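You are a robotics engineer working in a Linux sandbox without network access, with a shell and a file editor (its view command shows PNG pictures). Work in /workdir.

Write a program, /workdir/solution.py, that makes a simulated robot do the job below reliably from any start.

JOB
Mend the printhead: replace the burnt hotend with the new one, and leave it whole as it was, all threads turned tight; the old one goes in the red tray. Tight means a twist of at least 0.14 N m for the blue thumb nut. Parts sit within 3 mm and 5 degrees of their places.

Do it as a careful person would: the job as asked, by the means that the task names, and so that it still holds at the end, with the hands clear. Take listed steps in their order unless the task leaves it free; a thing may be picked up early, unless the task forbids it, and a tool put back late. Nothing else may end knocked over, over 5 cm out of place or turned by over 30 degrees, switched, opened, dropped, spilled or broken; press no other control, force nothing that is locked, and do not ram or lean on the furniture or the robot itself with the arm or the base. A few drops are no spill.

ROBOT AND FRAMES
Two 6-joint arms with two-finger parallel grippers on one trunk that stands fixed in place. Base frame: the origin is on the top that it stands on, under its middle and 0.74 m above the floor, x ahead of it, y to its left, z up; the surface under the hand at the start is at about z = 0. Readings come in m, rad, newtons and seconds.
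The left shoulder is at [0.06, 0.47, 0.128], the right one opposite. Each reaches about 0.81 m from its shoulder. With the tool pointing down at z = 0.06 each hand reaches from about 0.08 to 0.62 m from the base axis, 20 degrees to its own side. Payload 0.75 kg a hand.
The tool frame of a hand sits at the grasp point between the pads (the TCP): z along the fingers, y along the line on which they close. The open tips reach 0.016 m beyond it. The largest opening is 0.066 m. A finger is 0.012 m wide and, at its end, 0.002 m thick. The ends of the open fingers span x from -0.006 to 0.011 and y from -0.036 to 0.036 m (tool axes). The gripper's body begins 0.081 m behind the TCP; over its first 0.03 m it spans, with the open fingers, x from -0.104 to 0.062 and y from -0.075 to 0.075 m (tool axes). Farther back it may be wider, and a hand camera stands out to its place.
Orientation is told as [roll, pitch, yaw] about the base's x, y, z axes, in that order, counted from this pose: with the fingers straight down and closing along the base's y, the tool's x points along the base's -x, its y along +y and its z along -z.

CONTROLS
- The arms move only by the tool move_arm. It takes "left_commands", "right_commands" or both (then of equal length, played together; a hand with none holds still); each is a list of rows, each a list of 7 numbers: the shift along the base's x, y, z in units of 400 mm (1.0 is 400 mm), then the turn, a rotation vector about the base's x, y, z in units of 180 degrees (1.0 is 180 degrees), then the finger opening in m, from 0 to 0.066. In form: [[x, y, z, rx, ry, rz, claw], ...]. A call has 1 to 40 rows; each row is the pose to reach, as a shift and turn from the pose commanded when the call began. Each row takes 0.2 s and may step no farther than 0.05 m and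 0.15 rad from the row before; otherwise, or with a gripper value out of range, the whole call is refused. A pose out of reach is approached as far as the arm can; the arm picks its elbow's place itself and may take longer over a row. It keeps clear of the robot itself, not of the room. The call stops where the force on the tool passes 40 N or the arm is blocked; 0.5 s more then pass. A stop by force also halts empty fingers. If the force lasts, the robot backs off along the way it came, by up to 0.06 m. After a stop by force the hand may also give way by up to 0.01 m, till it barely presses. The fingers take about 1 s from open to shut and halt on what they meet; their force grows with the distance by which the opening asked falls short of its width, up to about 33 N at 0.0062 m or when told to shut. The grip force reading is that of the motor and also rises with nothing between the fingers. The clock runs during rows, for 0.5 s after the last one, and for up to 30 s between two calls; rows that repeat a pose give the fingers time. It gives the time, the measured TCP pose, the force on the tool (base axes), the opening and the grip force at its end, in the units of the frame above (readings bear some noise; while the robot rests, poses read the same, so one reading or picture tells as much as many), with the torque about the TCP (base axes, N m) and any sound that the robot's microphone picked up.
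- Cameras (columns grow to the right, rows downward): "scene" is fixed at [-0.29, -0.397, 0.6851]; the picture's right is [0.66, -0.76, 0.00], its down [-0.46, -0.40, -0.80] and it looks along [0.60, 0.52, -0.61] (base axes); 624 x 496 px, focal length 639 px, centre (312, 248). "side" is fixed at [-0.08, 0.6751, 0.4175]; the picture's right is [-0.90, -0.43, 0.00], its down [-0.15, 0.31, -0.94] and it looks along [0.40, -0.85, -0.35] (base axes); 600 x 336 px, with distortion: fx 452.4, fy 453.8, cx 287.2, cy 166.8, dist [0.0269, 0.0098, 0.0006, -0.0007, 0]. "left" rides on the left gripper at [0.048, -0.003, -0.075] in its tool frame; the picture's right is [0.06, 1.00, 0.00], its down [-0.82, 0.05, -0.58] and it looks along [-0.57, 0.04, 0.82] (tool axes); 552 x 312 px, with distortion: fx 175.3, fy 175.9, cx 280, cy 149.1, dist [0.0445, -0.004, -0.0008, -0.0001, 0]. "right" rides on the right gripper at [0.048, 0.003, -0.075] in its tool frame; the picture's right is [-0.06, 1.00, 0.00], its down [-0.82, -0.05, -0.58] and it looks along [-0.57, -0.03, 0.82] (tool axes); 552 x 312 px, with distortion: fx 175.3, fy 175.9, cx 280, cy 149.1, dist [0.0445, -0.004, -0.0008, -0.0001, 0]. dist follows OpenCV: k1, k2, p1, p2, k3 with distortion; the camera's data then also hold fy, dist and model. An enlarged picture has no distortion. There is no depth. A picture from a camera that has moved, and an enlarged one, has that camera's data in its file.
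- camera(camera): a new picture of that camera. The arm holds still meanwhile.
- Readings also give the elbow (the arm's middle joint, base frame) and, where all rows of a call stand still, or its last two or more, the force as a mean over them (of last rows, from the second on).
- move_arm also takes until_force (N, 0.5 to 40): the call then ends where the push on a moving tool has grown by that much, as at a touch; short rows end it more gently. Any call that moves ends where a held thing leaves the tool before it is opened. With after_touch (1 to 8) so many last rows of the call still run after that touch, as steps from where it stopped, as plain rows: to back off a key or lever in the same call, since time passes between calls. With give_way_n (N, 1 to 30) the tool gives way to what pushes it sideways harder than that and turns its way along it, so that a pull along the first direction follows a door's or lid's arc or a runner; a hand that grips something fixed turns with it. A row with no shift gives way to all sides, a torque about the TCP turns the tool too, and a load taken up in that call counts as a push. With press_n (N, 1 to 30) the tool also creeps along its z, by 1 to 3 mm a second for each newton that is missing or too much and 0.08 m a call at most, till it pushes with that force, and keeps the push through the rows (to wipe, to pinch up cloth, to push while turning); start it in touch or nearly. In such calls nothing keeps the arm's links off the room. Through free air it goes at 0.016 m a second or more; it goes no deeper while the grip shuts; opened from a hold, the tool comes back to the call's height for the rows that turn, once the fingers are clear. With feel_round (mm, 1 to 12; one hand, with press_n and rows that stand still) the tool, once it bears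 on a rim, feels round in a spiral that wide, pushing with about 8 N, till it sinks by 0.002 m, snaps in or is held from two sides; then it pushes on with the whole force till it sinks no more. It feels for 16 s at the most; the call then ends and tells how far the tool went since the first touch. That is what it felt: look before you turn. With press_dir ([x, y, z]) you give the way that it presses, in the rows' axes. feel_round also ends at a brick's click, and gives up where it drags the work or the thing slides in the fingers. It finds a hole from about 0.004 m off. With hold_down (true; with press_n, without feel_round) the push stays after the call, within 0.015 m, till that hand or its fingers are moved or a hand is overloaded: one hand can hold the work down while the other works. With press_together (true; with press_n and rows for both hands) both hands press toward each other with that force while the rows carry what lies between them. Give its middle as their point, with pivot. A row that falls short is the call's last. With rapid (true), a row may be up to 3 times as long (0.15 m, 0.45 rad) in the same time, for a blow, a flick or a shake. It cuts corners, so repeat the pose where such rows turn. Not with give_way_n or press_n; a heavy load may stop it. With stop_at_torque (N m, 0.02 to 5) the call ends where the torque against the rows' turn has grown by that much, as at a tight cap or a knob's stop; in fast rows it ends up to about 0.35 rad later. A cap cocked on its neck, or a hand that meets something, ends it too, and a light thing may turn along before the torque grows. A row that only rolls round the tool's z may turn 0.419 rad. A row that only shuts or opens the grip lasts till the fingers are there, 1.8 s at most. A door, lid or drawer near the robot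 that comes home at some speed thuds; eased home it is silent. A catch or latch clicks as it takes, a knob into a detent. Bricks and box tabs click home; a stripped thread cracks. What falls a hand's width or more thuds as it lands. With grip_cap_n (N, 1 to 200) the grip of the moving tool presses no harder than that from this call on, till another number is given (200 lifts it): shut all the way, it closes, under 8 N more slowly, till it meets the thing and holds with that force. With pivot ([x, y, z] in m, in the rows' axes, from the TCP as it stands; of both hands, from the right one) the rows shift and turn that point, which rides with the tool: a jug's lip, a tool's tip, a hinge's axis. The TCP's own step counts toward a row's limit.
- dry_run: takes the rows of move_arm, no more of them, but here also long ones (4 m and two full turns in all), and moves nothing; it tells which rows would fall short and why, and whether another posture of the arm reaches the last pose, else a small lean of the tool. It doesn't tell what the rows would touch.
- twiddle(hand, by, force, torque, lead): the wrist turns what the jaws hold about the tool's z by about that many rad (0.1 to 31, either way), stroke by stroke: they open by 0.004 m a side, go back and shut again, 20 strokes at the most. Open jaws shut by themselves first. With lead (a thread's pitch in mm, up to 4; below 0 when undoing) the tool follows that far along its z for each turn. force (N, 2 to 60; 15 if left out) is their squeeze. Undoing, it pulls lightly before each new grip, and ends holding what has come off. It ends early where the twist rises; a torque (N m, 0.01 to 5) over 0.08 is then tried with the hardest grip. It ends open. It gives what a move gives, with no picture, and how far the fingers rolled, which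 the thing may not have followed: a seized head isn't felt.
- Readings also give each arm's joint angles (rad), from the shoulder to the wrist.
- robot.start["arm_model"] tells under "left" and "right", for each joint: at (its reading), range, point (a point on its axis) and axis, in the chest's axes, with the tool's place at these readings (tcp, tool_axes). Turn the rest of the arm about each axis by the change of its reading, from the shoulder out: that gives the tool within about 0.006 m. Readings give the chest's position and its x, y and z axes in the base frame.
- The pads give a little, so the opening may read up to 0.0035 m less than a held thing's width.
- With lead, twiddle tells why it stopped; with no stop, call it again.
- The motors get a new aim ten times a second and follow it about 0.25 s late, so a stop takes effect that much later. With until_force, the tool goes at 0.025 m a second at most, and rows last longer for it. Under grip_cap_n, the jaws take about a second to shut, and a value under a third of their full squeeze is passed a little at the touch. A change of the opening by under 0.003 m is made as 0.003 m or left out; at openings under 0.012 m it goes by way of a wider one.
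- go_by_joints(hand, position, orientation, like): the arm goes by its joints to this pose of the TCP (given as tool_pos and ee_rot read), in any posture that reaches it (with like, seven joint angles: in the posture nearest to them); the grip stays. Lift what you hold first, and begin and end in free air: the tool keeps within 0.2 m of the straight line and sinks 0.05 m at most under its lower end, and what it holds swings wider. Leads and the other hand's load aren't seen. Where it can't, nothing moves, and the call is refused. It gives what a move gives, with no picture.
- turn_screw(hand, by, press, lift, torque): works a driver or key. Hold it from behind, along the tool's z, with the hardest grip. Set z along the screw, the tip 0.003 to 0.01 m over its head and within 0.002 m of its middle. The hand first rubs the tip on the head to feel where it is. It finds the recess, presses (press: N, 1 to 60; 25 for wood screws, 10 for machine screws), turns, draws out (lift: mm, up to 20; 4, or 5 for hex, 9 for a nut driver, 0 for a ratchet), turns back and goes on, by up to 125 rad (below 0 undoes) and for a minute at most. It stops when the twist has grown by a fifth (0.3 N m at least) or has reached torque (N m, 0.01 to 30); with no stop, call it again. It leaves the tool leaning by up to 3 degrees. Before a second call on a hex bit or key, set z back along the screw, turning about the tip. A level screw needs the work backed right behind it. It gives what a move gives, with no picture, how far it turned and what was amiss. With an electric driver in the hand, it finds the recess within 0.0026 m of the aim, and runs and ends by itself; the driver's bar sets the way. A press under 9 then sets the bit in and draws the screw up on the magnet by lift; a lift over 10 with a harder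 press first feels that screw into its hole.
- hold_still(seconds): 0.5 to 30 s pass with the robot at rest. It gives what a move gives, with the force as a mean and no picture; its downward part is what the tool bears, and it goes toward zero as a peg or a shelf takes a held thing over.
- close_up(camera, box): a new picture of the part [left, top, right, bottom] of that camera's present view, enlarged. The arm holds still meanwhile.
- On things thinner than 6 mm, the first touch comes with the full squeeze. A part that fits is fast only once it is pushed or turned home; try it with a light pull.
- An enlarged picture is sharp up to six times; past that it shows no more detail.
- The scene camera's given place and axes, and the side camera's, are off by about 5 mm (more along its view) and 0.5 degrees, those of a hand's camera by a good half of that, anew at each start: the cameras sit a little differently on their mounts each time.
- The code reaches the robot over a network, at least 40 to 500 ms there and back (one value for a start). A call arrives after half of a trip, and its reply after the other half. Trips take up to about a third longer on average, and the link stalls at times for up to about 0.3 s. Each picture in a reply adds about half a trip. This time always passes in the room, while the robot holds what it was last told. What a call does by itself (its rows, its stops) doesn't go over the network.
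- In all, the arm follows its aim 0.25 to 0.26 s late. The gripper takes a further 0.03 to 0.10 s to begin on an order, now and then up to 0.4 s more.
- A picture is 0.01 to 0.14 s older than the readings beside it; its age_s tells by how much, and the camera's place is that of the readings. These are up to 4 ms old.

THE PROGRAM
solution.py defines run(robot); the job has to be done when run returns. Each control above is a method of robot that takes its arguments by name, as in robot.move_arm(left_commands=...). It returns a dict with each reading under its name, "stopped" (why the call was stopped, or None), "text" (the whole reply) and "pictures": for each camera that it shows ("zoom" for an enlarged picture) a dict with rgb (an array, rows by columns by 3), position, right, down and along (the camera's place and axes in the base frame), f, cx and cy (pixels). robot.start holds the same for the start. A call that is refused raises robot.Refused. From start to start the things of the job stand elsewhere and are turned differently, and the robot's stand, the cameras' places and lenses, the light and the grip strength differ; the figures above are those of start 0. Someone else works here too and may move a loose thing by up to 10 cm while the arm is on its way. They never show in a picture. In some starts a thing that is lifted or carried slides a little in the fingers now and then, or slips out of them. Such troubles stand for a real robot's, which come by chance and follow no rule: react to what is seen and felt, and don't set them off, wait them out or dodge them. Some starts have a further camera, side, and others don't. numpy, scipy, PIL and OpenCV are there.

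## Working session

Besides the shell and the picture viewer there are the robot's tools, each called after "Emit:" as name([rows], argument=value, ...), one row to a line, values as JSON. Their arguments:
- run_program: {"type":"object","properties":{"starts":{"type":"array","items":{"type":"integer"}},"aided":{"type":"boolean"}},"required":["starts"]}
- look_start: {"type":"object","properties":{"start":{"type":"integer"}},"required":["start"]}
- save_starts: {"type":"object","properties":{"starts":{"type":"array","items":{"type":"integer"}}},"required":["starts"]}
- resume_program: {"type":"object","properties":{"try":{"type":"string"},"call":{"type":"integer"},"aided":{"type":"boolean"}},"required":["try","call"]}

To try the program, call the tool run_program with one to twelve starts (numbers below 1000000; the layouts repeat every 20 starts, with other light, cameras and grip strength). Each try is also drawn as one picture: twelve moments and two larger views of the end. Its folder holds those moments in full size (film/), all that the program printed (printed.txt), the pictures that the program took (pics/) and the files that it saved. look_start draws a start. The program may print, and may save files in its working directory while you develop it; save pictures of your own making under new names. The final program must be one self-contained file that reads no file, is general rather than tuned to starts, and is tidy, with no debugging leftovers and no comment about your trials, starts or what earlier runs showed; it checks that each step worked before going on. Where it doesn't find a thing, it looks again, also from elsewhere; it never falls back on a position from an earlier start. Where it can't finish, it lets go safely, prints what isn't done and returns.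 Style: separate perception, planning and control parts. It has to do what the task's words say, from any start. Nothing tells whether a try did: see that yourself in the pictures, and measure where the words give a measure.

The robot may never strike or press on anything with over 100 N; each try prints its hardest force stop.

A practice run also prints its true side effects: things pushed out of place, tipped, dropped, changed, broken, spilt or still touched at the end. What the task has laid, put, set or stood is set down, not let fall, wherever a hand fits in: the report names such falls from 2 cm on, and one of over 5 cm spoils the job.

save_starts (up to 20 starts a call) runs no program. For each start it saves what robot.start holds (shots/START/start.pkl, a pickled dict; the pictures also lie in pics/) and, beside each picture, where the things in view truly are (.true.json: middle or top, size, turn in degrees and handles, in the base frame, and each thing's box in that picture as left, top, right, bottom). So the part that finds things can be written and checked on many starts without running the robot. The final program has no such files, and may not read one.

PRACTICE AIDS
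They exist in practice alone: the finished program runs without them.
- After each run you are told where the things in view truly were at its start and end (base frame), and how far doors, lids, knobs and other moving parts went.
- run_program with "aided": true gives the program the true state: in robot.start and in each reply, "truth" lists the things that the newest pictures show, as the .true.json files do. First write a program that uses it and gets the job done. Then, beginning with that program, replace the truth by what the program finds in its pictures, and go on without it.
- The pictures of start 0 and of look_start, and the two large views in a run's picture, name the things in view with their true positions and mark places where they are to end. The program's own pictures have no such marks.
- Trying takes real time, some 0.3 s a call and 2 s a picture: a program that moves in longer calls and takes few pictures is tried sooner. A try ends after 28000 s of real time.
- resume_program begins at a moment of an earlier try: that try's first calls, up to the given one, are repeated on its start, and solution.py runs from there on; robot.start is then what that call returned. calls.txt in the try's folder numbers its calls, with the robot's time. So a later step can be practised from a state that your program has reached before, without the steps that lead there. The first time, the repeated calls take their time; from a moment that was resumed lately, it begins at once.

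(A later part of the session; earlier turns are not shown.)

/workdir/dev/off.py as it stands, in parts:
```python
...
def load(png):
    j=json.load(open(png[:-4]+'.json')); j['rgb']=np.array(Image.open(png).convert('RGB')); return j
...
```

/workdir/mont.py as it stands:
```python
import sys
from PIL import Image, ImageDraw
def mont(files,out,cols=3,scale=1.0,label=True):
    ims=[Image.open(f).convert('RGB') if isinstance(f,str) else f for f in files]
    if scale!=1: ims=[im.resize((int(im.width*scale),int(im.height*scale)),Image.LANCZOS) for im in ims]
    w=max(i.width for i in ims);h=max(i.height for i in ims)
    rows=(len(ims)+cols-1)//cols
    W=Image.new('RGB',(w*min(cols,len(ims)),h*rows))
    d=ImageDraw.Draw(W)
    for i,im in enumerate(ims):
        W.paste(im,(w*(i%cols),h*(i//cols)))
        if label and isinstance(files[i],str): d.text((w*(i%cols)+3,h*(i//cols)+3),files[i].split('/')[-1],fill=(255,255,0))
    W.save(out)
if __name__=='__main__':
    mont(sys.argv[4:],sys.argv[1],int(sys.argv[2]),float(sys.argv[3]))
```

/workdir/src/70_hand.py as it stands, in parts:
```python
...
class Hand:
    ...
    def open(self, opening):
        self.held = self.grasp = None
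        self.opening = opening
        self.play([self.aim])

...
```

```bash
cd /workdir; cat dev/h.py dev/off.py dev/t13.py dev/lg.sh build.py; ls dev runs
```

```text
import sys,pickle,time,os; sys.path.insert(0,'/workdir/dev'); sys.path.insert(0,'/workdir')
import job; from job import *
from PIL import Image
np.set_printoptions(precision=1,suppress=True,linewidth=170)
CUR=None
def current(): return CUR
class Tap:
    def __init__(s,robot,start=None,n=0):
        global CUR; CUR=s
        s.r=robot; s.start=start or robot.start; s.Refused=robot.Refused; s.log=[]; s.n=n; s.truth={}; s.clock=0; s.note(robot.start)
    def __reduce__(s): return (current,())
    def note(s,r):
        if r.get('truth'):
            s.lasttruth=r['truth']
            for t in r['truth']: s.truth[t['name']]=t
        s.clock=r.get('clock',s.clock)
    def __getattr__(s,n):
        f=getattr(s.r,n)
        def g(**k):
            s.n+=1; r=f(**k); s.note(r)
            if r.get('sound'): log('SOUND',r['sound'])
            s.log.append((s.n,n,k,{a:b for a,b in r.items() if a!='pictures'})); return r
        return g
    def save(s): pickle.dump(s.log,open('log.pkl','wb'))
    def checkpoint(s,name,state):
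        eyes=state.eyes; eyes.fit=None
        pickle.dump((s.start,s.n,pickle.dumps(state)),open(f'cp_{name}.pkl','wb')); log(f'[cp {name}]')
def restore(robot,path):
    start,n,blob=pickle.load(open(path,'rb')); t=Tap(robot,start,n); return t,pickle.loads(blob)
def log(*a):
    with open('log.txt','a') as f: print(f'{CUR.n:4d} {CUR.clock:5.0f}',*a,file=f)
def drawn(fit,p,gamma=0.7):
    im=np.clip((p.rgb/255.)**gamma*255,0,255).astype(np.uint8)
    for o in fit.outlines:
        if o.picture is p:
            gaps,_=o.misfit(); uv,_=p.project(o.view.pose,o.points())
            for q,g,n in zip(uv,gaps,o.noise()): cv2.circle(im,(int(round(q[0])),int(round(q[1]))),1,(0,255,0) if abs(g)<2.5*n else (255,0,255),-1)
    return im
def sheet(fit,path):
    ims=[drawn(fit,p) for v in fit.views for p in v.pictures]
    ims=[cv2.resize(i,(i.shape[1]*312//i.shape[0],312),interpolation=cv2.INTER_AREA) for i in ims]
    Image.fromarray(np.hstack(ims)).save(path,quality=88)
def err(a,b):
    s=step_between(a,b); return f'{s[:3]/MM} {s[3:]/DEG}'
def rel(bench,T):
    R=inverse(bench.stand.pose)@T; return f'{R[:3,3]/MM} z{R[:3,2]*57.3}'
def true_rel(name,near=None):
    P=np.array(CUR.start_stand) if 'start_stand' in CUR.__dict__ else None
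    ts=[t for t in getattr(CUR,'__dict__').get('lasttruth',[]) if name.split()[-1] in t['name'] and name.split()[0] in t['name']]
    st=CUR.truth.get('printhead')
    if not ts or not st: return ''
    c=[(np.array(t['centre'])-[*st['centre'][:2],0.012])/MM for t in ts]
    k=int(np.argmin([np.linalg.norm(x-near) for x in c]))
    return f"T{c[k].round().astype(int)} y{ts[k]['yaw']:.0f} t{ts[k]['tilt']:.0f}"
_look=Eyes.look
def look(self,hand,subjects):
    before=hand.tool; t0=time.process_time(); self.fit=None
    try: _look(self,hand,subjects)
    finally:
        f=self.fit; b=self.bench
        if f:
            sheet(f,f'm{CUR.n:04d}.jpg')
            msg=f'look {hand.side[0]} bench {f.support([b.board,b.stand],f.views[0])} corr {np.linalg.norm((hand.tool-before)[:3,3])/MM:.1f}'
            for p in subjects:
                msg+=f' | {p.name} {[f.support([p],v) for v in f.views]} at {rel(b,p.pose)} {true_rel(p.name,(p.position-b.stand.position)/MM)} tool {carry(inverse(hand.tool),p.position)/MM}'
            log(msg,f'w{hand.width/MM:.1f} cpu {time.process_time()-t0:.1f}')
Eyes.look=look
def guarded(main):
    def run(robot):
        import traceback
        try: main(robot)
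        except Exception: log(traceback.format_exc()); print(traceback.format_exc()[-300:])
        finally: CUR.save()
    return run
from h import *
import json,glob,h,job
def load(png):
    j=json.load(open(png[:-4]+'.json')); j['rgb']=np.array(Image.open(png).convert('RGB')); return j
class Fake:
    Refused=Exception
    def __init__(s,n,run):
        s.start=pickle.load(open(f'/workdir/shots/{n}/start.pkl','rb'))
        s.start['truth']=json.load(open(f'/workdir/shots/{n}/pics/000_scene.true.json'))['things']
        d=f'/workdir/runs/{run}_start{n}/pics/'
        s.pic=load(sorted(glob.glob(d+'*scene.png'))[-1]); s.zooms=[load(f) for f in sorted(glob.glob(d+'*zoom*.png'))]
    def camera(s,camera): return {'pictures':{'scene':s.pic}}
    def close_up(s,camera,box):
        mid=np.array([box[0]+box[2],box[1]+box[3]])/2; p=s.pic
        def centre(z): k=z['f']/p['f']; return np.array([(z['rgb'].shape[1]/2-z['cx'])/k+p['cx'],(z['rgb'].shape[0]/2-z['cy'])/k+p['cy']])
        return {'pictures':{'zoom':min(s.zooms,key=lambda z:np.linalg.norm(centre(z)-mid))}}
def worker(n,run='020'):
    r=Tap(Fake(n,run)); w=Worker(r)
    for H in w.hands: H.joints=H.chain.posture(H.parking)
    return r,w
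FITS=[]
_run=Fit.run
def run(s,r):
    if s not in FITS: FITS.append(s)
    return _run(s,r)
Fit.run=run
from off import *
for n in map(int,sys.argv[1:]):
    r,w=worker(n); b=w.bench=w.eyes.survey(); P=w.planner=Planner(b,w.eyes.scene_camera[:3,3])
    v=w.eyes.shoot(w.eyes.scene_view())
    for p in (b.tray,b.new): assert w.eyes.find(p,v)
    def show(tag,part,pl,pitches=PITCHES):
        t=time.time(); T=P.transfer(w.hands,part,pl,pitches)
        if T.hand is None: print(n,tag,'NONE',round(time.time()-t,1)); return
        S=P.stance(T.hand,part,T.hold,pl); t1=time.time()-t
        a,c=T.frame@inverse(T.hold),S.frame@inverse(T.hold); H=T.hand; H.opening=opening_for(part); t=time.time()
        q=H.joints; r1=P.route(H,shifted(a,Z*.045)); H.joints=H.chain.posture(shifted(a,Z*.04)); part.pose=T.frame; b.remove(part); H.held,H.grasp=part,T.hold
        r2=P.route(H,shifted(c,Z*.03)); H.joints=q; H.held=None; part.pose=S.frame; b.loose.append(part)
        print(n,tag,H.side,'cost %.1f'%T.cost,'lean %.0f %.0f'%(angle_between(a[:3,2],-Z)/DEG,angle_between(c[:3,2],-Z)/DEG),c[:3,2],rel(b,S.frame),len(r1),len(r2),round(t1,1),round(time.time()-t,1))
    for nut in b.nuts: show('nut',nut,P.free_places(nut,[UPRIGHT],nut.position),[0])
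    show('cover',b.cover,P.free_places(b.cover,[UPRIGHT,turn(Z*90*DEG)],b.cover.position))
    show('burnt',b.burnt,[(0,b.burnt.resting(turn(Z*a*DEG)@LYING,b.tray.position+Z*TRAY_FLOOR)) for a in range(0,360,30)])
    show('new',b.new,[(0,b.stand.pose@HOTEND_SEAT)])
#!/bin/bash
# lg.sh run from to : compact log
awk -v a=${2:-0} -v b=${3:-99999} '($1+0>=a && $1+0<=b && $1 ~ /^[0-9]+$/) || /^[A-Za-z.]*(Error|Trouble|Refused)/ || /line [0-9]+, in/' /workdir/runs/$1*/log.txt | sed -E 's/ +/ /g; s/\[ /[/g; s/ cpu [0-9.]+//; s/ ?57\.[0-9]\]/]/; s/look //; s/bench //; s/thumb //; s/, /\//g; s/File "[^"]*"//' | cut -c1-190
import glob,sys
text=''.join(open(f).read() for f in sorted(glob.glob('/workdir/src/*.py')))
open('/workdir/dev/job.py','w').write(text)
if 'final' in sys.argv: open('/workdir/solution.py','w').write(text)
compile(text,'job','exec'); print(len(text.splitlines()),'lines')
dev:
D1.pkl
D2.pkl
__pycache__
an1.py
an2.py
an3.py
an4.py
ba.py
calls.py
h.py
job.py
kin.py
lg.sh
lib.py
model.py
off.py
roll.pkl
show_r.py
simple.py
t1.py
t10.py
t11.py
t12.py
t13.py
t14.py
t2.py
t3.py
t4.py
t5.py
t6.py
t7.py
t8.py
t9.py
x.py

runs:
002_start4
003_start4
004_start4
004_start5
004_start6
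005_start4
005_start5
006_start25
006_start4
007_start18
007_start20
007_start28
008_start0
009_start0
010_start0
011_start0
011_start21
012_start22
013_start22
014_start22
015_start22
016_start22
017_start22
018_start0
019_start0
019_start1
019_start11
019_start13
019_start19
019_start6
020_start1
020_start13
020_start19
020_start2
020_start3
020_start6
021_start19
021_start2
021_start6
022_start19
022_start2
022_start6
023_start6
```

```bash
cd /workdir; cat > dev/t15.py <<'EOF'
from off import *
np.set_printoptions(precision=3)
D=pickle.load(open('/tmp/D.pkl','rb'))
bad=[d for d in D if d[0]]; ok=[d for d in D if not d[0]]
def f(d):
    _,side,q,T,p,sh=d; s=np.array([1,1 if side=='left' else -1,1])
    return np.r_[q,p[2]*s,p[4]*s,T[:3,3]*s,T[:3,2]*s,sh]
B=np.array([f(d) for d in bad]); O=np.array([f(d) for d in ok])
print('q0..5, elbow, wrist, tcp, z, short')
for b in B[np.argsort(B[:,10])][::2]: print(b.round(2))
print(O[:,0].max(), np.sort(O[:,0])[-30:])
EOF
cd dev; python3 t15.py; cat ../solution.py | head -50
```

```text
q0..5, elbow, wrist, tcp, z, short
[ 1.49  0.93  0.6  -1.22  1.73  1.58  0.08  0.2   0.26  0.11 -0.1   0.27  0.29 -0.06  0.2   0.91  0.22 -0.35  0.09]
[ 1.41  0.72  0.71  0.18  0.86 -0.24  0.1   0.23  0.31  0.15 -0.06  0.36  0.14 -0.21  0.23 -0.02 -0.76 -0.64  0.06]
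[ 1.42  0.8   0.38  0.49  0.89  2.65  0.1   0.22  0.29  0.14 -0.06  0.41  0.09 -0.24  0.33 -0.23 -0.89 -0.39  0.07]
[ 1.43  1.29 -0.43 -1.06  1.8  -1.91  0.1   0.17  0.16  0.13 -0.06  0.35  0.3  -0.06  0.25  0.86 -0.03 -0.51  0.05]
[ 1.38  0.74  0.54 -0.12  2.09  2.66  0.11  0.23  0.31  0.16 -0.05  0.4   0.17 -0.01  0.21  0.06  0.23 -0.97  0.03]
[ 1.35  0.63  0.81 -0.14  1.56  0.77  0.11  0.25  0.33  0.18 -0.04  0.37  0.21 -0.06  0.18  0.17 -0.11 -0.98  0.  ]
[ 1.49  0.55  0.86 -0.99  1.6  -1.74  0.08  0.26  0.35  0.1  -0.03  0.4   0.27 -0.03  0.29  0.84  0.02 -0.55  0.09]
[ 1.37  0.57  0.81 -0.08  0.88  0.1   0.1   0.26  0.35  0.16 -0.03  0.41  0.2  -0.17  0.28  0.21 -0.74 -0.64  0.03]
[ 1.42  0.58  0.63 -0.21  1.76 -2.31  0.09  0.26  0.35  0.14 -0.02  0.45  0.18 -0.05  0.26  0.22 -0.13 -0.97  0.02]
[ 1.4   0.54  0.71 -0.14  2.03 -0.55  0.09  0.27  0.35  0.14 -0.01  0.45  0.16  0.02  0.25  0.1   0.17 -0.98  0.03]
[ 1.4   0.71  0.27 -0.78  2.03  1.19  0.1   0.23  0.32  0.14 -0.01  0.49  0.26  0.01  0.33  0.62  0.12 -0.78  0.03]
[ 1.4   0.5   0.76 -0.46  1.42  0.72  0.09  0.28  0.36  0.14 -0.    0.46  0.24 -0.07  0.3   0.51 -0.34 -0.79  0.04]
[ 1.43  0.42  1.11 -0.49  1.87  1.75  0.08  0.29  0.38  0.13 -0.    0.39  0.21  0.06  0.22  0.41  0.33 -0.85  0.05]
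[ 1.42  0.42  1.09 -0.66  1.74 -1.14  0.09  0.3   0.38  0.13 -0.    0.39  0.25  0.04  0.24  0.58  0.21 -0.79  0.04]
[ 1.41  0.42  0.99 -0.47  2.01 -1.1   0.09  0.29  0.38  0.14  0.    0.43  0.21  0.07  0.25  0.36  0.35 -0.87  0.03]
[ 1.52  0.37  1.21 -0.04  1.59 -0.91  0.07  0.31  0.39  0.08  0.01  0.38  0.09  0.01  0.18  0.04  0.03 -1.    0.09]
[ 1.54  0.73  0.08 -0.72  2.15 -1.76  0.07  0.23  0.31  0.07  0.01  0.52  0.18  0.    0.35  0.55 -0.02 -0.83  0.1 ]
[ 1.4   0.46  0.71 -0.63  2.09 -1.23  0.09  0.29  0.37  0.14  0.01  0.49  0.23  0.07  0.32  0.47  0.27 -0.84  0.03]
[ 1.39  0.44  0.76 -0.23  1.81  0.9   0.09  0.29  0.37  0.15  0.02  0.48  0.19  0.    0.29  0.24 -0.08 -0.97  0.03]
[ 1.37  0.45  1.51 -1.09  1.69 -1.08  0.1   0.29  0.37  0.15  0.02  0.26  0.31  0.11  0.18  0.8   0.46 -0.38  0.02]
[ 1.49  0.32  1.29 -0.    1.53  2.6   0.07  0.32  0.39  0.1   0.02  0.38  0.1   0.02  0.18  0.    0.01 -1.    0.08]
[ 1.56  0.33  1.   -0.45  2.   -0.96  0.06  0.32  0.39  0.07  0.02  0.46  0.14  0.07  0.28  0.39  0.22 -0.9   0.09]
[ 1.45  0.31  1.2  -0.43  1.88  2.06  0.08  0.32  0.4   0.12  0.03  0.41  0.19  0.09  0.24  0.36  0.3  -0.88  0.05]
[ 1.49  0.3   1.16 -0.49  1.55  1.16  0.07  0.33  0.4   0.09  0.03  0.43  0.19  0.01  0.26  0.48 -0.08 -0.87  0.08]
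[ 1.35  0.34  1.04 -0.07  1.52  0.3   0.09  0.32  0.39  0.16  0.03  0.45  0.18 -0.01  0.25  0.12 -0.22 -0.97  0.01]
[ 1.36  0.62  0.23 -0.67  1.88 -1.55  0.11  0.25  0.34  0.16  0.03  0.53  0.28  0.01  0.38  0.63 -0.13 -0.77  0.01]
[ 1.45  0.41  0.67 -0.24  1.74  0.58  0.08  0.3   0.38  0.11  0.04  0.52  0.17 -0.02  0.34  0.27 -0.28 -0.92  0.06]
[ 1.4   0.28  1.14 -0.07  1.7   1.28  0.08  0.33  0.4   0.13  0.04  0.44  0.15  0.04  0.24  0.07  0.   -1.    0.03]
[ 1.44  0.25  1.34 -0.22  0.91  0.36  0.08  0.34  0.4   0.12  0.04  0.4   0.17 -0.07  0.24  0.25 -0.56 -0.79  0.06]
[ 1.38  0.28  1.04 -0.24  1.49  0.59  0.09  0.33  0.4   0.14  0.05  0.47  0.2  -0.01  0.29  0.29 -0.27 -0.92  0.02]
[ 1.44  0.22  1.25 -0.09  1.66  1.51  0.08  0.35  0.41  0.12  0.05  0.44  0.13  0.05  0.24  0.09  0.01 -1.    0.05]
[ 1.35  0.24  1.12 -0.44  1.83 -1.51  0.09  0.34  0.4   0.15  0.06  0.47  0.23  0.09  0.29  0.39  0.16 -0.91  0.01]
[ 1.53  0.2   1.15 -0.21  1.77  1.45  0.06  0.35  0.41  0.08  0.06  0.47  0.12  0.06  0.28  0.21 -0.01 -0.98  0.08]
[ 1.45  0.18  1.41 -0.04  1.52 -2.12  0.07  0.36  0.41  0.11  0.06  0.41  0.12  0.06  0.21  0.04 -0.02 -1.    0.05]
[ 1.51  0.18  1.57 -0.99  1.93 -1.16  0.07  0.36  0.41  0.08  0.06  0.36  0.23  0.16  0.27  0.76  0.48 -0.44  0.06]
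[ 1.38  0.22  1.64 -0.87  1.56 -0.89  0.08  0.35  0.41  0.14  0.07  0.32  0.28  0.13  0.2   0.72  0.32 -0.62  0.02]
[ 1.38  0.18  1.56 -0.03  1.92 -0.06  0.08  0.36  0.41  0.14  0.07  0.36  0.12  0.17  0.19 -0.07  0.49 -0.87  0.01]
[ 1.36  0.16  1.47 -0.05  1.33  0.27  0.08  0.36  0.41  0.15  0.07  0.4   0.16  0.04  0.2   0.08 -0.16 -0.98  0.01]
[ 1.53  0.27  1.83 -0.66  2.02  2.52  0.07  0.33  0.4   0.08  0.07  0.25  0.18  0.23  0.17  0.52  0.76 -0.4   0.05]
[ 1.35  0.17  1.21 -0.3   2.15 -0.69  0.08  0.36  0.41  0.15  0.08  0.47  0.18  0.16  0.29  0.16  0.43 -0.89  0.  ]
[ 1.57  0.11  1.55 -0.67  1.76  1.69  0.06  0.38  0.42  0.06  0.08  0.39  0.18  0.13  0.24  0.61  0.26 -0.75  0.08]
[ 1.46  0.14  1.11 -0.    1.9  -0.93  0.07  0.37  0.42  0.1   0.09  0.51  0.1   0.09  0.31  0.    0.   -1.    0.05]
[ 1.34  0.12  1.29 -0.28  1.91 -1.    0.08  0.38  0.42  0.15  0.09  0.47  0.19  0.14  0.28  0.21  0.24 -0.95  0.02]
[ 1.38  0.14  1.08  0.02  1.86  2.45  0.08  0.37  0.42  0.13  0.09  0.52  0.13  0.08  0.32 -0.   -0.06 -1.    0.02]
[ 1.41  0.1   1.72 -0.65  1.46  1.82  0.07  0.38  0.42  0.12  0.09  0.35  0.24  0.13  0.19  0.58  0.18 -0.79  0.03]
[ 1.46  0.08  1.7  -0.71  1.39 -1.09  0.07  0.39  0.42  0.1   0.1   0.36  0.23  0.11  0.2   0.64  0.06 -0.77  0.06]
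[ 1.36  0.07  1.59 -0.44  1.44  1.36  0.08  0.39  0.42  0.14  0.1   0.39  0.22  0.11  0.21  0.42  0.05 -0.9   0.01]
[ 1.35  0.06  1.43 -0.42  2.01 -0.9   0.08  0.4   0.42  0.14  0.1   0.45  0.2   0.19  0.28  0.28  0.43 -0.86  0.02]
[ 1.43  0.03  1.71 -0.79  1.48  1.36  0.07  0.4   0.43  0.11  0.11  0.38  0.25  0.14  0.24  0.7   0.13 -0.71  0.04]
[ 1.36  0.02  1.39  0.08  1.39  2.48  0.07  0.41  0.43  0.14  0.12  0.47  0.13  0.05  0.29 -0.01 -0.34 -0.94  0.01]
[ 1.51 -0.02  1.66 -0.25  1.86  2.53  0.06  0.42  0.43  0.08  0.12  0.41  0.12  0.19  0.22  0.21  0.37 -0.91  0.05]
[ 1.54 -0.03  1.54  0.    1.68  0.07  0.06  0.42  0.43  0.07  0.12  0.45  0.07  0.13  0.25 -0.    0.04 -1.    0.07]
[ 1.39 -0.02  1.58 -0.8   1.29  1.1   0.07  0.42  0.43  0.12  0.12  0.43  0.27  0.09  0.3   0.73 -0.16 -0.67  0.03]
[ 1.4  -0.01  1.8  -0.84  1.25 -0.76  0.07  0.41  0.43  0.12  0.13  0.36  0.26  0.11  0.23  0.73 -0.05 -0.69  0.04]
[ 1.55 -0.02  1.87 -1.02  1.41 -0.99  0.06  0.42  0.43  0.07  0.13  0.35  0.24  0.13  0.24  0.84  0.01 -0.54  0.09]
[ 1.51 -0.06  1.68 -0.75  1.13  1.19  0.06  0.43  0.43  0.08  0.13  0.42  0.21  0.06  0.28  0.64 -0.37 -0.68  0.08]
[ 1.42  0.13  2.07  2.13  0.42 -2.31  0.07  0.37  0.42  0.11  0.13  0.24  0.07 -0.05  0.17 -0.22 -0.91 -0.36  0.04]
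[ 1.5  -0.    1.99 -0.94  1.49  2.02  0.06  0.41  0.43  0.08  0.14  0.31  0.24  0.18  0.19  0.79  0.22 -0.57  0.06]
[ 1.38 -0.08  1.66 -0.76  1.79  1.33  0.07  0.44  0.43  0.12  0.14  0.43  0.25  0.21  0.29  0.62  0.35 -0.7   0.01]
[ 1.45 -0.1   1.59 -0.66  1.87  1.83  0.06  0.44  0.43  0.1   0.14  0.45  0.21  0.2   0.3   0.55  0.31 -0.77  0.03]
[ 1.39 -0.08  1.87 -0.64  1.52  1.65  0.07  0.44  0.43  0.12  0.15  0.37  0.23  0.19  0.21  0.57  0.23 -0.79  0.02]
[ 1.36 -0.06  1.32 -0.05  1.87 -1.31  0.07  0.43  0.43  0.13  0.15  0.52  0.14  0.15  0.32  0.05  0.   -1.    0.01]
[ 1.55 -0.12  1.81 -0.49  1.38 -1.31  0.06  0.45  0.43  0.07  0.15  0.4   0.16  0.13  0.22  0.46 -0.08 -0.88  0.07]
[ 1.58 -0.12  1.84 -0.83  1.78 -0.92  0.06  0.45  0.43  0.06  0.15  0.39  0.2   0.21  0.26  0.72  0.3  -0.62  0.06]
[ 1.51 -0.13  1.55 -0.7   1.88  1.7   0.06  0.45  0.43  0.08  0.15  0.48  0.2   0.2   0.32  0.6   0.22 -0.77  0.05]
[ 1.48 -0.13  1.5   0.    1.81  0.09  0.06  0.45  0.43  0.09  0.16  0.49  0.09  0.17  0.29 -0.01  0.04 -1.    0.04]
[ 1.51 -0.15  1.57 -0.25  1.81  1.65  0.06  0.46  0.43  0.08  0.16  0.48  0.13  0.18  0.28  0.24  0.11 -0.96  0.05]
[ 1.45 -0.13  1.45  0.01  1.19 -0.02  0.06  0.45  0.43  0.1   0.16  0.51  0.11  0.05  0.35  0.06 -0.59 -0.81  0.05]
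[ 1.46 -0.18  1.88 -0.3   1.78  2.08  0.06  0.46  0.43  0.09  0.17  0.39  0.14  0.24  0.21  0.25  0.36 -0.9   0.03]
[ 1.52 -0.15  2.03 -0.7   0.55  0.93  0.06  0.45  0.43  0.07  0.17  0.34  0.15  0.04  0.21  0.37 -0.67 -0.65  0.1 ]
[ 1.52 -0.19  1.84 -0.63  1.7  -0.98  0.06  0.47  0.43  0.07  0.17  0.41  0.19  0.21  0.25  0.57  0.22 -0.79  0.05]
[ 1.42 -0.19  1.79 -0.1   1.45 -2.28  0.06  0.47  0.43  0.11  0.17  0.43  0.13  0.16  0.23  0.11 -0.07 -0.99  0.01]
[ 1.49 -0.23  1.74 -0.29  1.78  2.03  0.06  0.48  0.43  0.08  0.18  0.45  0.14  0.22  0.26  0.26  0.17 -0.95  0.04]
[ 1.4  -0.21  1.98 -0.28  1.58  1.92  0.06  0.47  0.43  0.11  0.18  0.38  0.16  0.23  0.19  0.24  0.23 -0.94  0.02]
[ 1.52 -0.24  1.73 -0.36  1.25 -1.9   0.06  0.48  0.43  0.07  0.19  0.46  0.14  0.11  0.28  0.35 -0.37 -0.86  0.08]
[ 1.38 -0.23  1.75 -0.71  1.87 -1.04  0.06  0.48  0.43  0.12  0.19  0.45  0.23  0.26  0.3   0.56  0.37 -0.74  0.01]
[ 1.51 -0.24  1.7  -0.48  1.76 -1.15  0.06  0.48  0.43  0.08  0.19  0.47  0.17  0.21  0.29  0.45  0.12 -0.89  0.04]
[ 1.53 -0.23  2.06 -0.56  1.75  1.65  0.06  0.48  0.43  0.07  0.19  0.36  0.17  0.27  0.2   0.51  0.4  -0.76  0.03]
[ 1.43 -0.21  1.46 -0.08  1.84 -2.16  0.06  0.47  0.43  0.1   0.19  0.53  0.12  0.18  0.33  0.08 -0.04 -1.    0.02]
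[ 1.55 -0.27  1.74 -0.8   1.75  1.4   0.06  0.49  0.43  0.07  0.19  0.46  0.21  0.22  0.32  0.71  0.13 -0.7   0.06]
[ 1.37 -0.23  2.05 -1.13  0.78  1.39  0.06  0.48  0.43  0.12  0.2   0.36  0.27  0.1   0.27  0.75 -0.48 -0.46  0.02]
[ 1.53 -0.26  2.07 -0.56  1.52 -0.6   0.06  0.49  0.43  0.07  0.2   0.36  0.18  0.23  0.2   0.52  0.17 -0.84  0.04]
[ 1.36 -0.27  1.81 -0.34  1.55 -1.35  0.06  0.49  0.43  0.12  0.2   0.44  0.18  0.2   0.25  0.34  0.02 -0.94  0.01]
[ 1.48 -0.3   1.92 -0.43  1.62  1.58  0.06  0.5   0.43  0.08  0.2   0.42  0.16  0.23  0.24  0.4   0.13 -0.91  0.03]
[ 1.48 -0.28  2.15 -0.73  1.56  1.77  0.06  0.49  0.43  0.08  0.21  0.34  0.21  0.26  0.2   0.65  0.26 -0.72  0.03]
[ 1.49 -0.31  2.1  -0.58  1.08  1.23  0.06  0.5   0.43  0.08  0.21  0.37  0.18  0.16  0.2   0.51 -0.26 -0.82  0.05]
[ 1.52 -0.31  1.61 -0.24  1.46  0.53  0.06  0.51  0.43  0.07  0.22  0.51  0.12  0.15  0.33  0.25 -0.36 -0.9   0.06]
[ 1.39 -0.34  1.98 -0.51  1.49  1.24  0.05  0.51  0.43  0.11  0.22  0.41  0.2   0.23  0.23  0.48  0.08 -0.87  0.01]
[ 1.4  -0.36  1.84 -0.43  1.72 -0.82  0.05  0.52  0.43  0.1   0.22  0.46  0.18  0.25  0.27  0.39  0.14 -0.91  0.02]
[ 1.4  -0.37  1.86 -0.02  1.72  2.46  0.05  0.52  0.43  0.1   0.23  0.45  0.1   0.24  0.25  0.01  0.08 -1.    0.01]
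[ 1.36 -0.37  2.04 -0.14  1.2   0.48  0.05  0.52  0.43  0.11  0.23  0.4   0.15  0.18  0.21  0.19 -0.24 -0.95  0.01]
[ 1.47 -0.39  2.03 -0.06  1.45 -2.28  0.05  0.53  0.43  0.08  0.23  0.41  0.1   0.22  0.21  0.07 -0.05 -1.    0.03]
[ 1.5  -0.37  1.62 -0.2   1.89  1.48  0.06  0.52  0.43  0.08  0.24  0.53  0.11  0.24  0.33  0.19  0.01 -0.98  0.04]
[ 1.63 -0.42  2.13 -0.7   1.62  1.4   0.06  0.54  0.43  0.05  0.24  0.39  0.18  0.26  0.24  0.65  0.11 -0.75  0.05]
[ 1.58 -0.45  2.16 -0.79  1.58 -0.72  0.06  0.55  0.42  0.06  0.25  0.38  0.2   0.27  0.24  0.71  0.1  -0.69  0.04]
[ 1.48 -0.4   2.34 -0.97  1.22  1.52  0.05  0.53  0.43  0.08  0.25  0.32  0.24  0.24  0.2   0.78 -0.06 -0.62  0.04]
[ 1.43 -0.47  2.24 -0.75  1.65  1.48  0.05  0.55  0.42  0.09  0.26  0.36  0.22  0.33  0.22  0.64  0.32 -0.7   0.01]
[ 1.54 -0.54  2.12 -0.89  1.43  1.33  0.06  0.57  0.42  0.07  0.27  0.41  0.22  0.25  0.29  0.77 -0.11 -0.63  0.05]
[ 1.51 -0.59  2.13 -0.66  1.58 -0.9   0.05  0.59  0.41  0.07  0.29  0.42  0.19  0.29  0.26  0.61  0.03 -0.79  0.03]
[ 1.62 -0.57  2.37 -0.73  1.37 -0.73  0.07  0.58  0.41  0.05  0.29  0.35  0.18  0.28  0.2   0.65 -0.06 -0.75  0.05]
[ 1.48 -0.64  2.37 -0.99  1.1   1.36  0.05  0.6   0.4   0.08  0.31  0.36  0.23  0.25  0.25  0.78 -0.3  -0.55  0.04]
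[ 1.51 -0.75  2.27 -0.21  1.1   0.4   0.05  0.63  0.39  0.07  0.33  0.4   0.11  0.24  0.23  0.21 -0.48 -0.85  0.04]
1.3496704064664404 [1.329 1.329 1.33  1.33  1.33  1.33  1.331 1.332 1.333 1.336 1.336 1.336 1.336 1.336 1.336 1.336 1.336 1.336 1.336 1.338 1.339 1.341 1.342 1.343 1.345 1.346 1.347 1.349
 1.349 1.35 ]
import sys; sys.path.insert(0,'/workdir/dev')
from h import *
@guarded
def run(robot):
    robot=Tap(robot); w=Worker(robot); rng=np.random.default_rng(0); out=[]
    for H in w.hands: H.jump(H.parking)
    while len(out)<420:
        H=w.hands[len(out)%2]
        az,lean=rng.uniform(-1.9,1.9),rng.uniform(0,70)*DEG
        T=pose([rng.uniform(0.05,0.33),rng.uniform(-0.25,0.25),rng.uniform(0.02,0.2)],turn(Z*az)@turn(-Y*lean)@turn(Z*rng.choice([0,np.pi]))@FINGERS_DOWN)
        q=H.chain.posture(T); q1=H.chain.posture(shifted(T,Z*0.15))
        if q is None or q1 is None or Planner.strain(H,T)==np.inf: continue
        path=list(np.linspace(H.aim,q1,7)[1:])+list(np.linspace(q1,q,9)[1:]); S=H.chain.forward(H.aim)
        rows=[[*map(float,s[:3]/.4),*map(float,s[3:]/np.pi),0.036] for s in (step_between(S,H.chain.forward(a)) for a in path)]
        try: r=robot.dry_run(**{H.side+'_commands':rows})['text']
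        except robot.Refused as e: r='REFUSED '+str(e)
        out.append((H.side,path,r))
    pickle.dump(out,open('dry.pkl','wb'))
```

```bash
cd /workdir; python3 - <<'EOF'
import pickle,re,collections,json,numpy as np
o=pickle.load(open('runs/023_start6/dry.pkl','rb'))
c=collections.Counter(re.sub(r'-?[\d.]+','#',t)[:420] for _,_,t in o)
for k,v in c.most_common(8): print(v,k[-300:],'\n')
s=pickle.load(open('shots/0/start.pkl','rb'))
print(s['arm_model']['left']['range'])
for n in range(20):
    T=json.load(open(f'shots/{n}/pics/000_scene.true.json'))['things']
    d={t['name']:t for t in T}
    h=[t for t in T if 'new' in t['name']]
    print(n,[(np.round(t['centre'],3),t['yaw'],t['tilt']) for t in h], np.round(d['printhead']['centre'],3) if 'printhead' in d else None)
print(h)
EOF
tail -12 runs/022_start19/log.txt | cut -c1-200
```

```text
164 every row is in reach 

45 right hand would fall short: row #, #, #, #, #, #, #, #, # (row #: the arm would meet the robot's body; short by # m and # rad; no clear posture reaches the last pose from here; it does with the tool turned by [#, #, #] rad about the base axes) 

38 left hand would fall short: row #, #, #, #, #, #, #, #, # (row #: the arm would meet the robot's body; short by # m and # rad; no clear posture reaches the last pose from here; it does with the tool turned by [#, #, #] rad about the base axes) 

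35 left hand would fall short: row #, #, #, #, #, #, #, #, #, # (row #: the arm would meet the robot's body; short by # m and # rad; no clear posture reaches the last pose from here) 

23 right hand would fall short: row #, #, #, #, #, #, #, #, #, # (row #: the arm would meet the robot's body; short by # m and # rad; no clear posture reaches the last pose from here) 

18 left hand would fall short: row #, #, #, #, #, #, #, #, #, # (row #: the arm would meet the robot's body; short by # m and # rad; no clear posture reaches the last pose from here; it does with the tool turned by [#, #, #] rad about the base axes) 

17 left hand would fall short: row #, #, #, #, #, #, #, #, #, #, # (row #: the arm would meet the robot's body; short by # m and # rad; no clear posture reaches the last pose from here) 

10 right hand would fall short: row #, #, #, #, #, #, #, #, #, #, # (row #: the arm would meet the robot's body; short by # m and # rad; no clear posture reaches the last pose from here) 

[[-3.05433, 3.05433], [-1.81514, 1.22173], [0.0, 0.0], [0.03491, 3.10669], [-3.05433, 3.05433], [-1.8326, 2.19911], [-3.05433, 3.05433]]
0 [(array([0.201, 0.133, 0.023]), 171.0, 90)] [0.285 0.02  0.06 ]
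1 [(array([ 0.272, -0.044,  0.023]), 119.0, 90)] [0.285 0.07  0.06 ]
2 [(array([ 0.207, -0.023,  0.025]), 17.0, 96)] [0.235 0.07  0.06 ]
3 [(array([0.18 , 0.147, 0.023]), 121.0, 88)] [ 0.235 -0.03   0.06 ]
4 [(array([0.22 , 0.076, 0.023]), -7.0, 90)] [ 0.285 -0.03   0.06 ]
5 [(array([0.221, 0.197, 0.023]), -46.0, 90)] [0.235 0.07  0.06 ]
6 [(array([0.24 , 0.217, 0.025]), -98.0, 96)] [0.285 0.02  0.06 ]
7 [(array([ 0.219, -0.046,  0.023]), -130.0, 90)] [0.235 0.07  0.06 ]
8 [(array([0.207, 0.157, 0.023]), 95.0, 90)] [ 0.285 -0.03   0.06 ]
9 [(array([0.146, 0.18 , 0.023]), 122.0, 90)] [0.235 0.07  0.06 ]
10 [(array([0.224, 0.173, 0.023]), -128.0, 90)] [0.285 0.02  0.06 ]
11 [(array([0.076, 0.078, 0.011]), 89.0, 90)] [0.235 0.07  0.06 ]
12 [(array([0.148, 0.193, 0.011]), 84.0, 90)] [0.285 0.02  0.06 ]
13 [(array([0.028, 0.231, 0.011]), -10.0, 90)] [0.235 0.02  0.06 ]
14 [(array([0.228, 0.206, 0.023]), 140.0, 90)] [0.285 0.02  0.06 ]
15 [(array([ 0.215, -0.029,  0.023]), -167.0, 90)] [0.235 0.07  0.06 ]
16 [(array([0.217, 0.171, 0.023]), -17.0, 90)] [0.285 0.02  0.06 ]
17 [(array([0.228, 0.259, 0.024]), 78.0, 95)] [0.235 0.07  0.06 ]
18 [(array([0.261, 0.149, 0.023]), -44.0, 90)] [0.285 0.02  0.06 ]
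19 [(array([0.104, 0.117, 0.011]), 36.0, 90)] [0.235 0.07  0.06 ]
[{'name': 'new hotend', 'centre': [0.104, 0.117, 0.011], 'size': [0.022, 0.022, 0.061], 'yaw': 36.0, 'tilt': 90, 'foot_top_z': [-0.004, 0.026], 'box': [321, 346, 336, 376]}]
    self.centre_on(hand, nut)
    ~~~~~~~~~~~~~~^^^^^^^^^^^
  File "/workdir/dev/job.py", line 1410, in centre_on
    self.eyes.look(hand, {nut: BUILT_IN})
    ~~~~~~~~~~~~~~^^^^^^^^^^^^^^^^^^^^^^^
  File "/workdir/dev/h.py", line 58, in look
    try: _look(self,hand,subjects)
         ~~~~~^^^^^^^^^^^^^^^^^^^^
  File "/workdir/dev/job.py", line 964, in look
    raise Trouble(f"the {missing[0].name} is not where it was expected")
job.Trouble: the thumb nut is not where it was expected
```

```bash
cd /workdir
ls runs/022_start6 | tail -20; ls runs/022_start6/pics | tail -12; ls runs/022_start2/pics | tail -8; bash dev/lg.sh 022_start6 285 400; bash dev/lg.sh 022_start2 285 400
```

```text
m0209.jpg
m0213.jpg
m0219.jpg
m0227.jpg
m0231.jpg
m0235.jpg
m0239.jpg
m0243.jpg
m0247.jpg
m0252.jpg
m0261.jpg
m0265.jpg
m0274.jpg
m0279.jpg
m0283.jpg
m0287.jpg
m0292.jpg
pics
printed.txt
solution.py
326_zoom.json
326_zoom.png
328_zoom.json
328_zoom.png
329_zoom.json
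329_zoom.png
330_zoom.json
330_zoom.png
331_zoom.json
331_zoom.png
332_zoom.json
332_zoom.png
351_zoom.json
351_zoom.png
354_right.json
354_right.png
356_zoom.json
356_zoom.png
357_zoom.json
357_zoom.png
 287 319 l (130/177) corr 0.6 | fan cover [(308/375)/(96/106)] at [55.8 173.1 14.4] z[-0. 0.] T[56 173 15] y0 t1 tool [3. 0.1 8.9] w53.0
 292 322 l (202/233) corr 0.3 | fan cover [(308/392)/(176/197)] at [56. 173.2 14.2] z[0.2 0.4] T[56 173 15] y0 t0 tool [-4.7 1.5 41.7] w65.9
 292 322 [cp cover]
 299 341 Traceback (most recent call last):
 /line 71/in run
 /line 17/in run
 /line 1398/in pick
 /line 1340/in reach_for
 /line 1315/in travel
 /line 1212/in follow
 /line 1197/in play
job.Trouble: the arm stopped: out of reach
 288 398 l (298/340) corr 0.7 | fan cover [(333/372)/(243/311)] at [52.1 160.2 14.3] z[0.2 0.3] T[51 161 15] y-90 t0 tool [1.1 1.1 48.6] w65.9
 288 398 [cp cover]
 297 415 r (118/163) corr 9.5 w44.9
 301 421 r (342/446) corr 2.4 | burnt hotend [(44/67)/(28/28)] at [-0.1 0.1 62.7] z[0. -0.] T[0 0 62] y-90 t0 tool [-35. -6. 48.3] w35.9
 305 425 r (359/498) corr 1.2 | burnt hotend [(52/77)/(0/0)] at [0. -0.2 62.8] z[-0. -0.1] T[0 0 62] y-90 t0 tool [-10.8 1.2 18.8] w35.9
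 312 433 r (373/442) corr 1.7 | burnt hotend [(57/67)/(0/0)] at [0.9 -3.2 94.9] z[-0.2 1.1] T[1 -3 95] y-90 t1 tool [-3.6 -0.1 17.2] w20.3
 317 448 r (127/164) corr 6.9 | burnt hotend [(1/72)/(1/96)] at [-15.4 -206.1 42.7] z[57.3 -0.4 0.3] T[-12 -211 38] y101 t88 tool [-8.7 -4.9 16.4] w20.3
 317 448 Traceback (most recent call last):
 /line 71/in run
 /line 17/in run
 /line 1385/in set_down
 /line 1371/in bring_over
 /line 58/in look
 /line 964/in look
job.Trouble: the burnt hotend is not where it was expected
```

```bash
cd /workdir; ls runs/022_start2/pics | tail -32 | grep png; python3 mont.py view/a.png 2 1.0 runs/022_start2/pics/351_zoom.png runs/022_start2/pics/350_zoom.png runs/022_start2/pics/348_right.png runs/022_start2/pics/354_right.png runs/022_start2/pics/356_zoom.png runs/022_start2/pics/357_zoom.png
```

```text
331_zoom.png
332_zoom.png
334_zoom.png
335_right.png
337_right.png
338_zoom.png
339_zoom.png
341_right.png
342_zoom.png
344_zoom.png
349_right.png
350_zoom.png
351_zoom.png
354_right.png
356_zoom.png
357_zoom.pngTraceback (most recent call last):
  File "/workdir/mont.py", line 15, in <module>
    mont(sys.argv[4:],sys.argv[1],int(sys.argv[2]),float(sys.argv[3]))
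    ~~~~^^^^^^^^^^^^^^^^^^^^^^^^^^^^^^^^^^^^^^^^^^^^^^^^^^^^^^^^^^^^^^
  File "/workdir/mont.py", line 4, in mont
    ims=[Image.open(f).convert('RGB') if isinstance(f,str) else f for f in files]
         ~~~~~~~~~~^^^
    fp = builtins.open(filename, "rb")
FileNotFoundError: [Errno 2] No such file or directory: 'runs/022_start2/pics/348_right.png'
```

View /workdir/view/a.png

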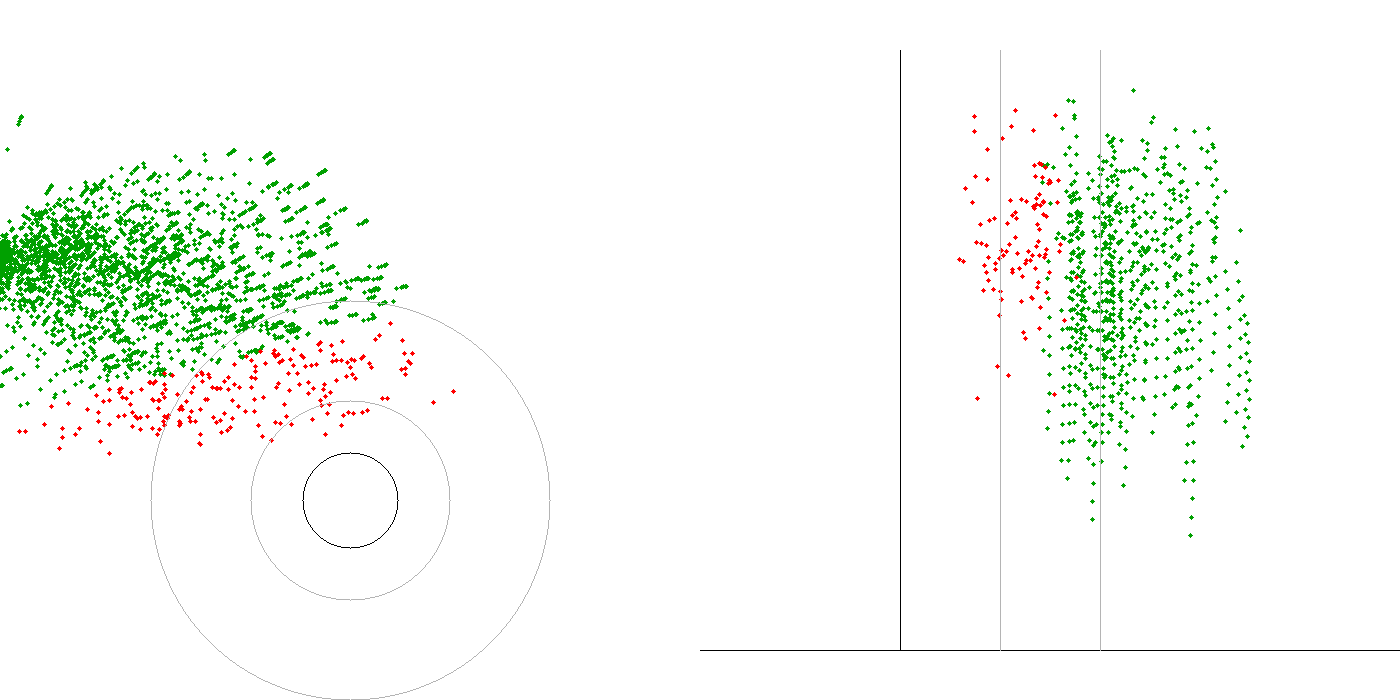

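```bash
cd /workdir; P=runs/022_start2/pics; python3 mont.py view/a.png 2 1.0 $P/349_right.png $P/350_zoom.png $P/354_right.png $P/356_zoom.png $P/351_zoom.png $P/357_zoom.png
```

```text
(no output)
```

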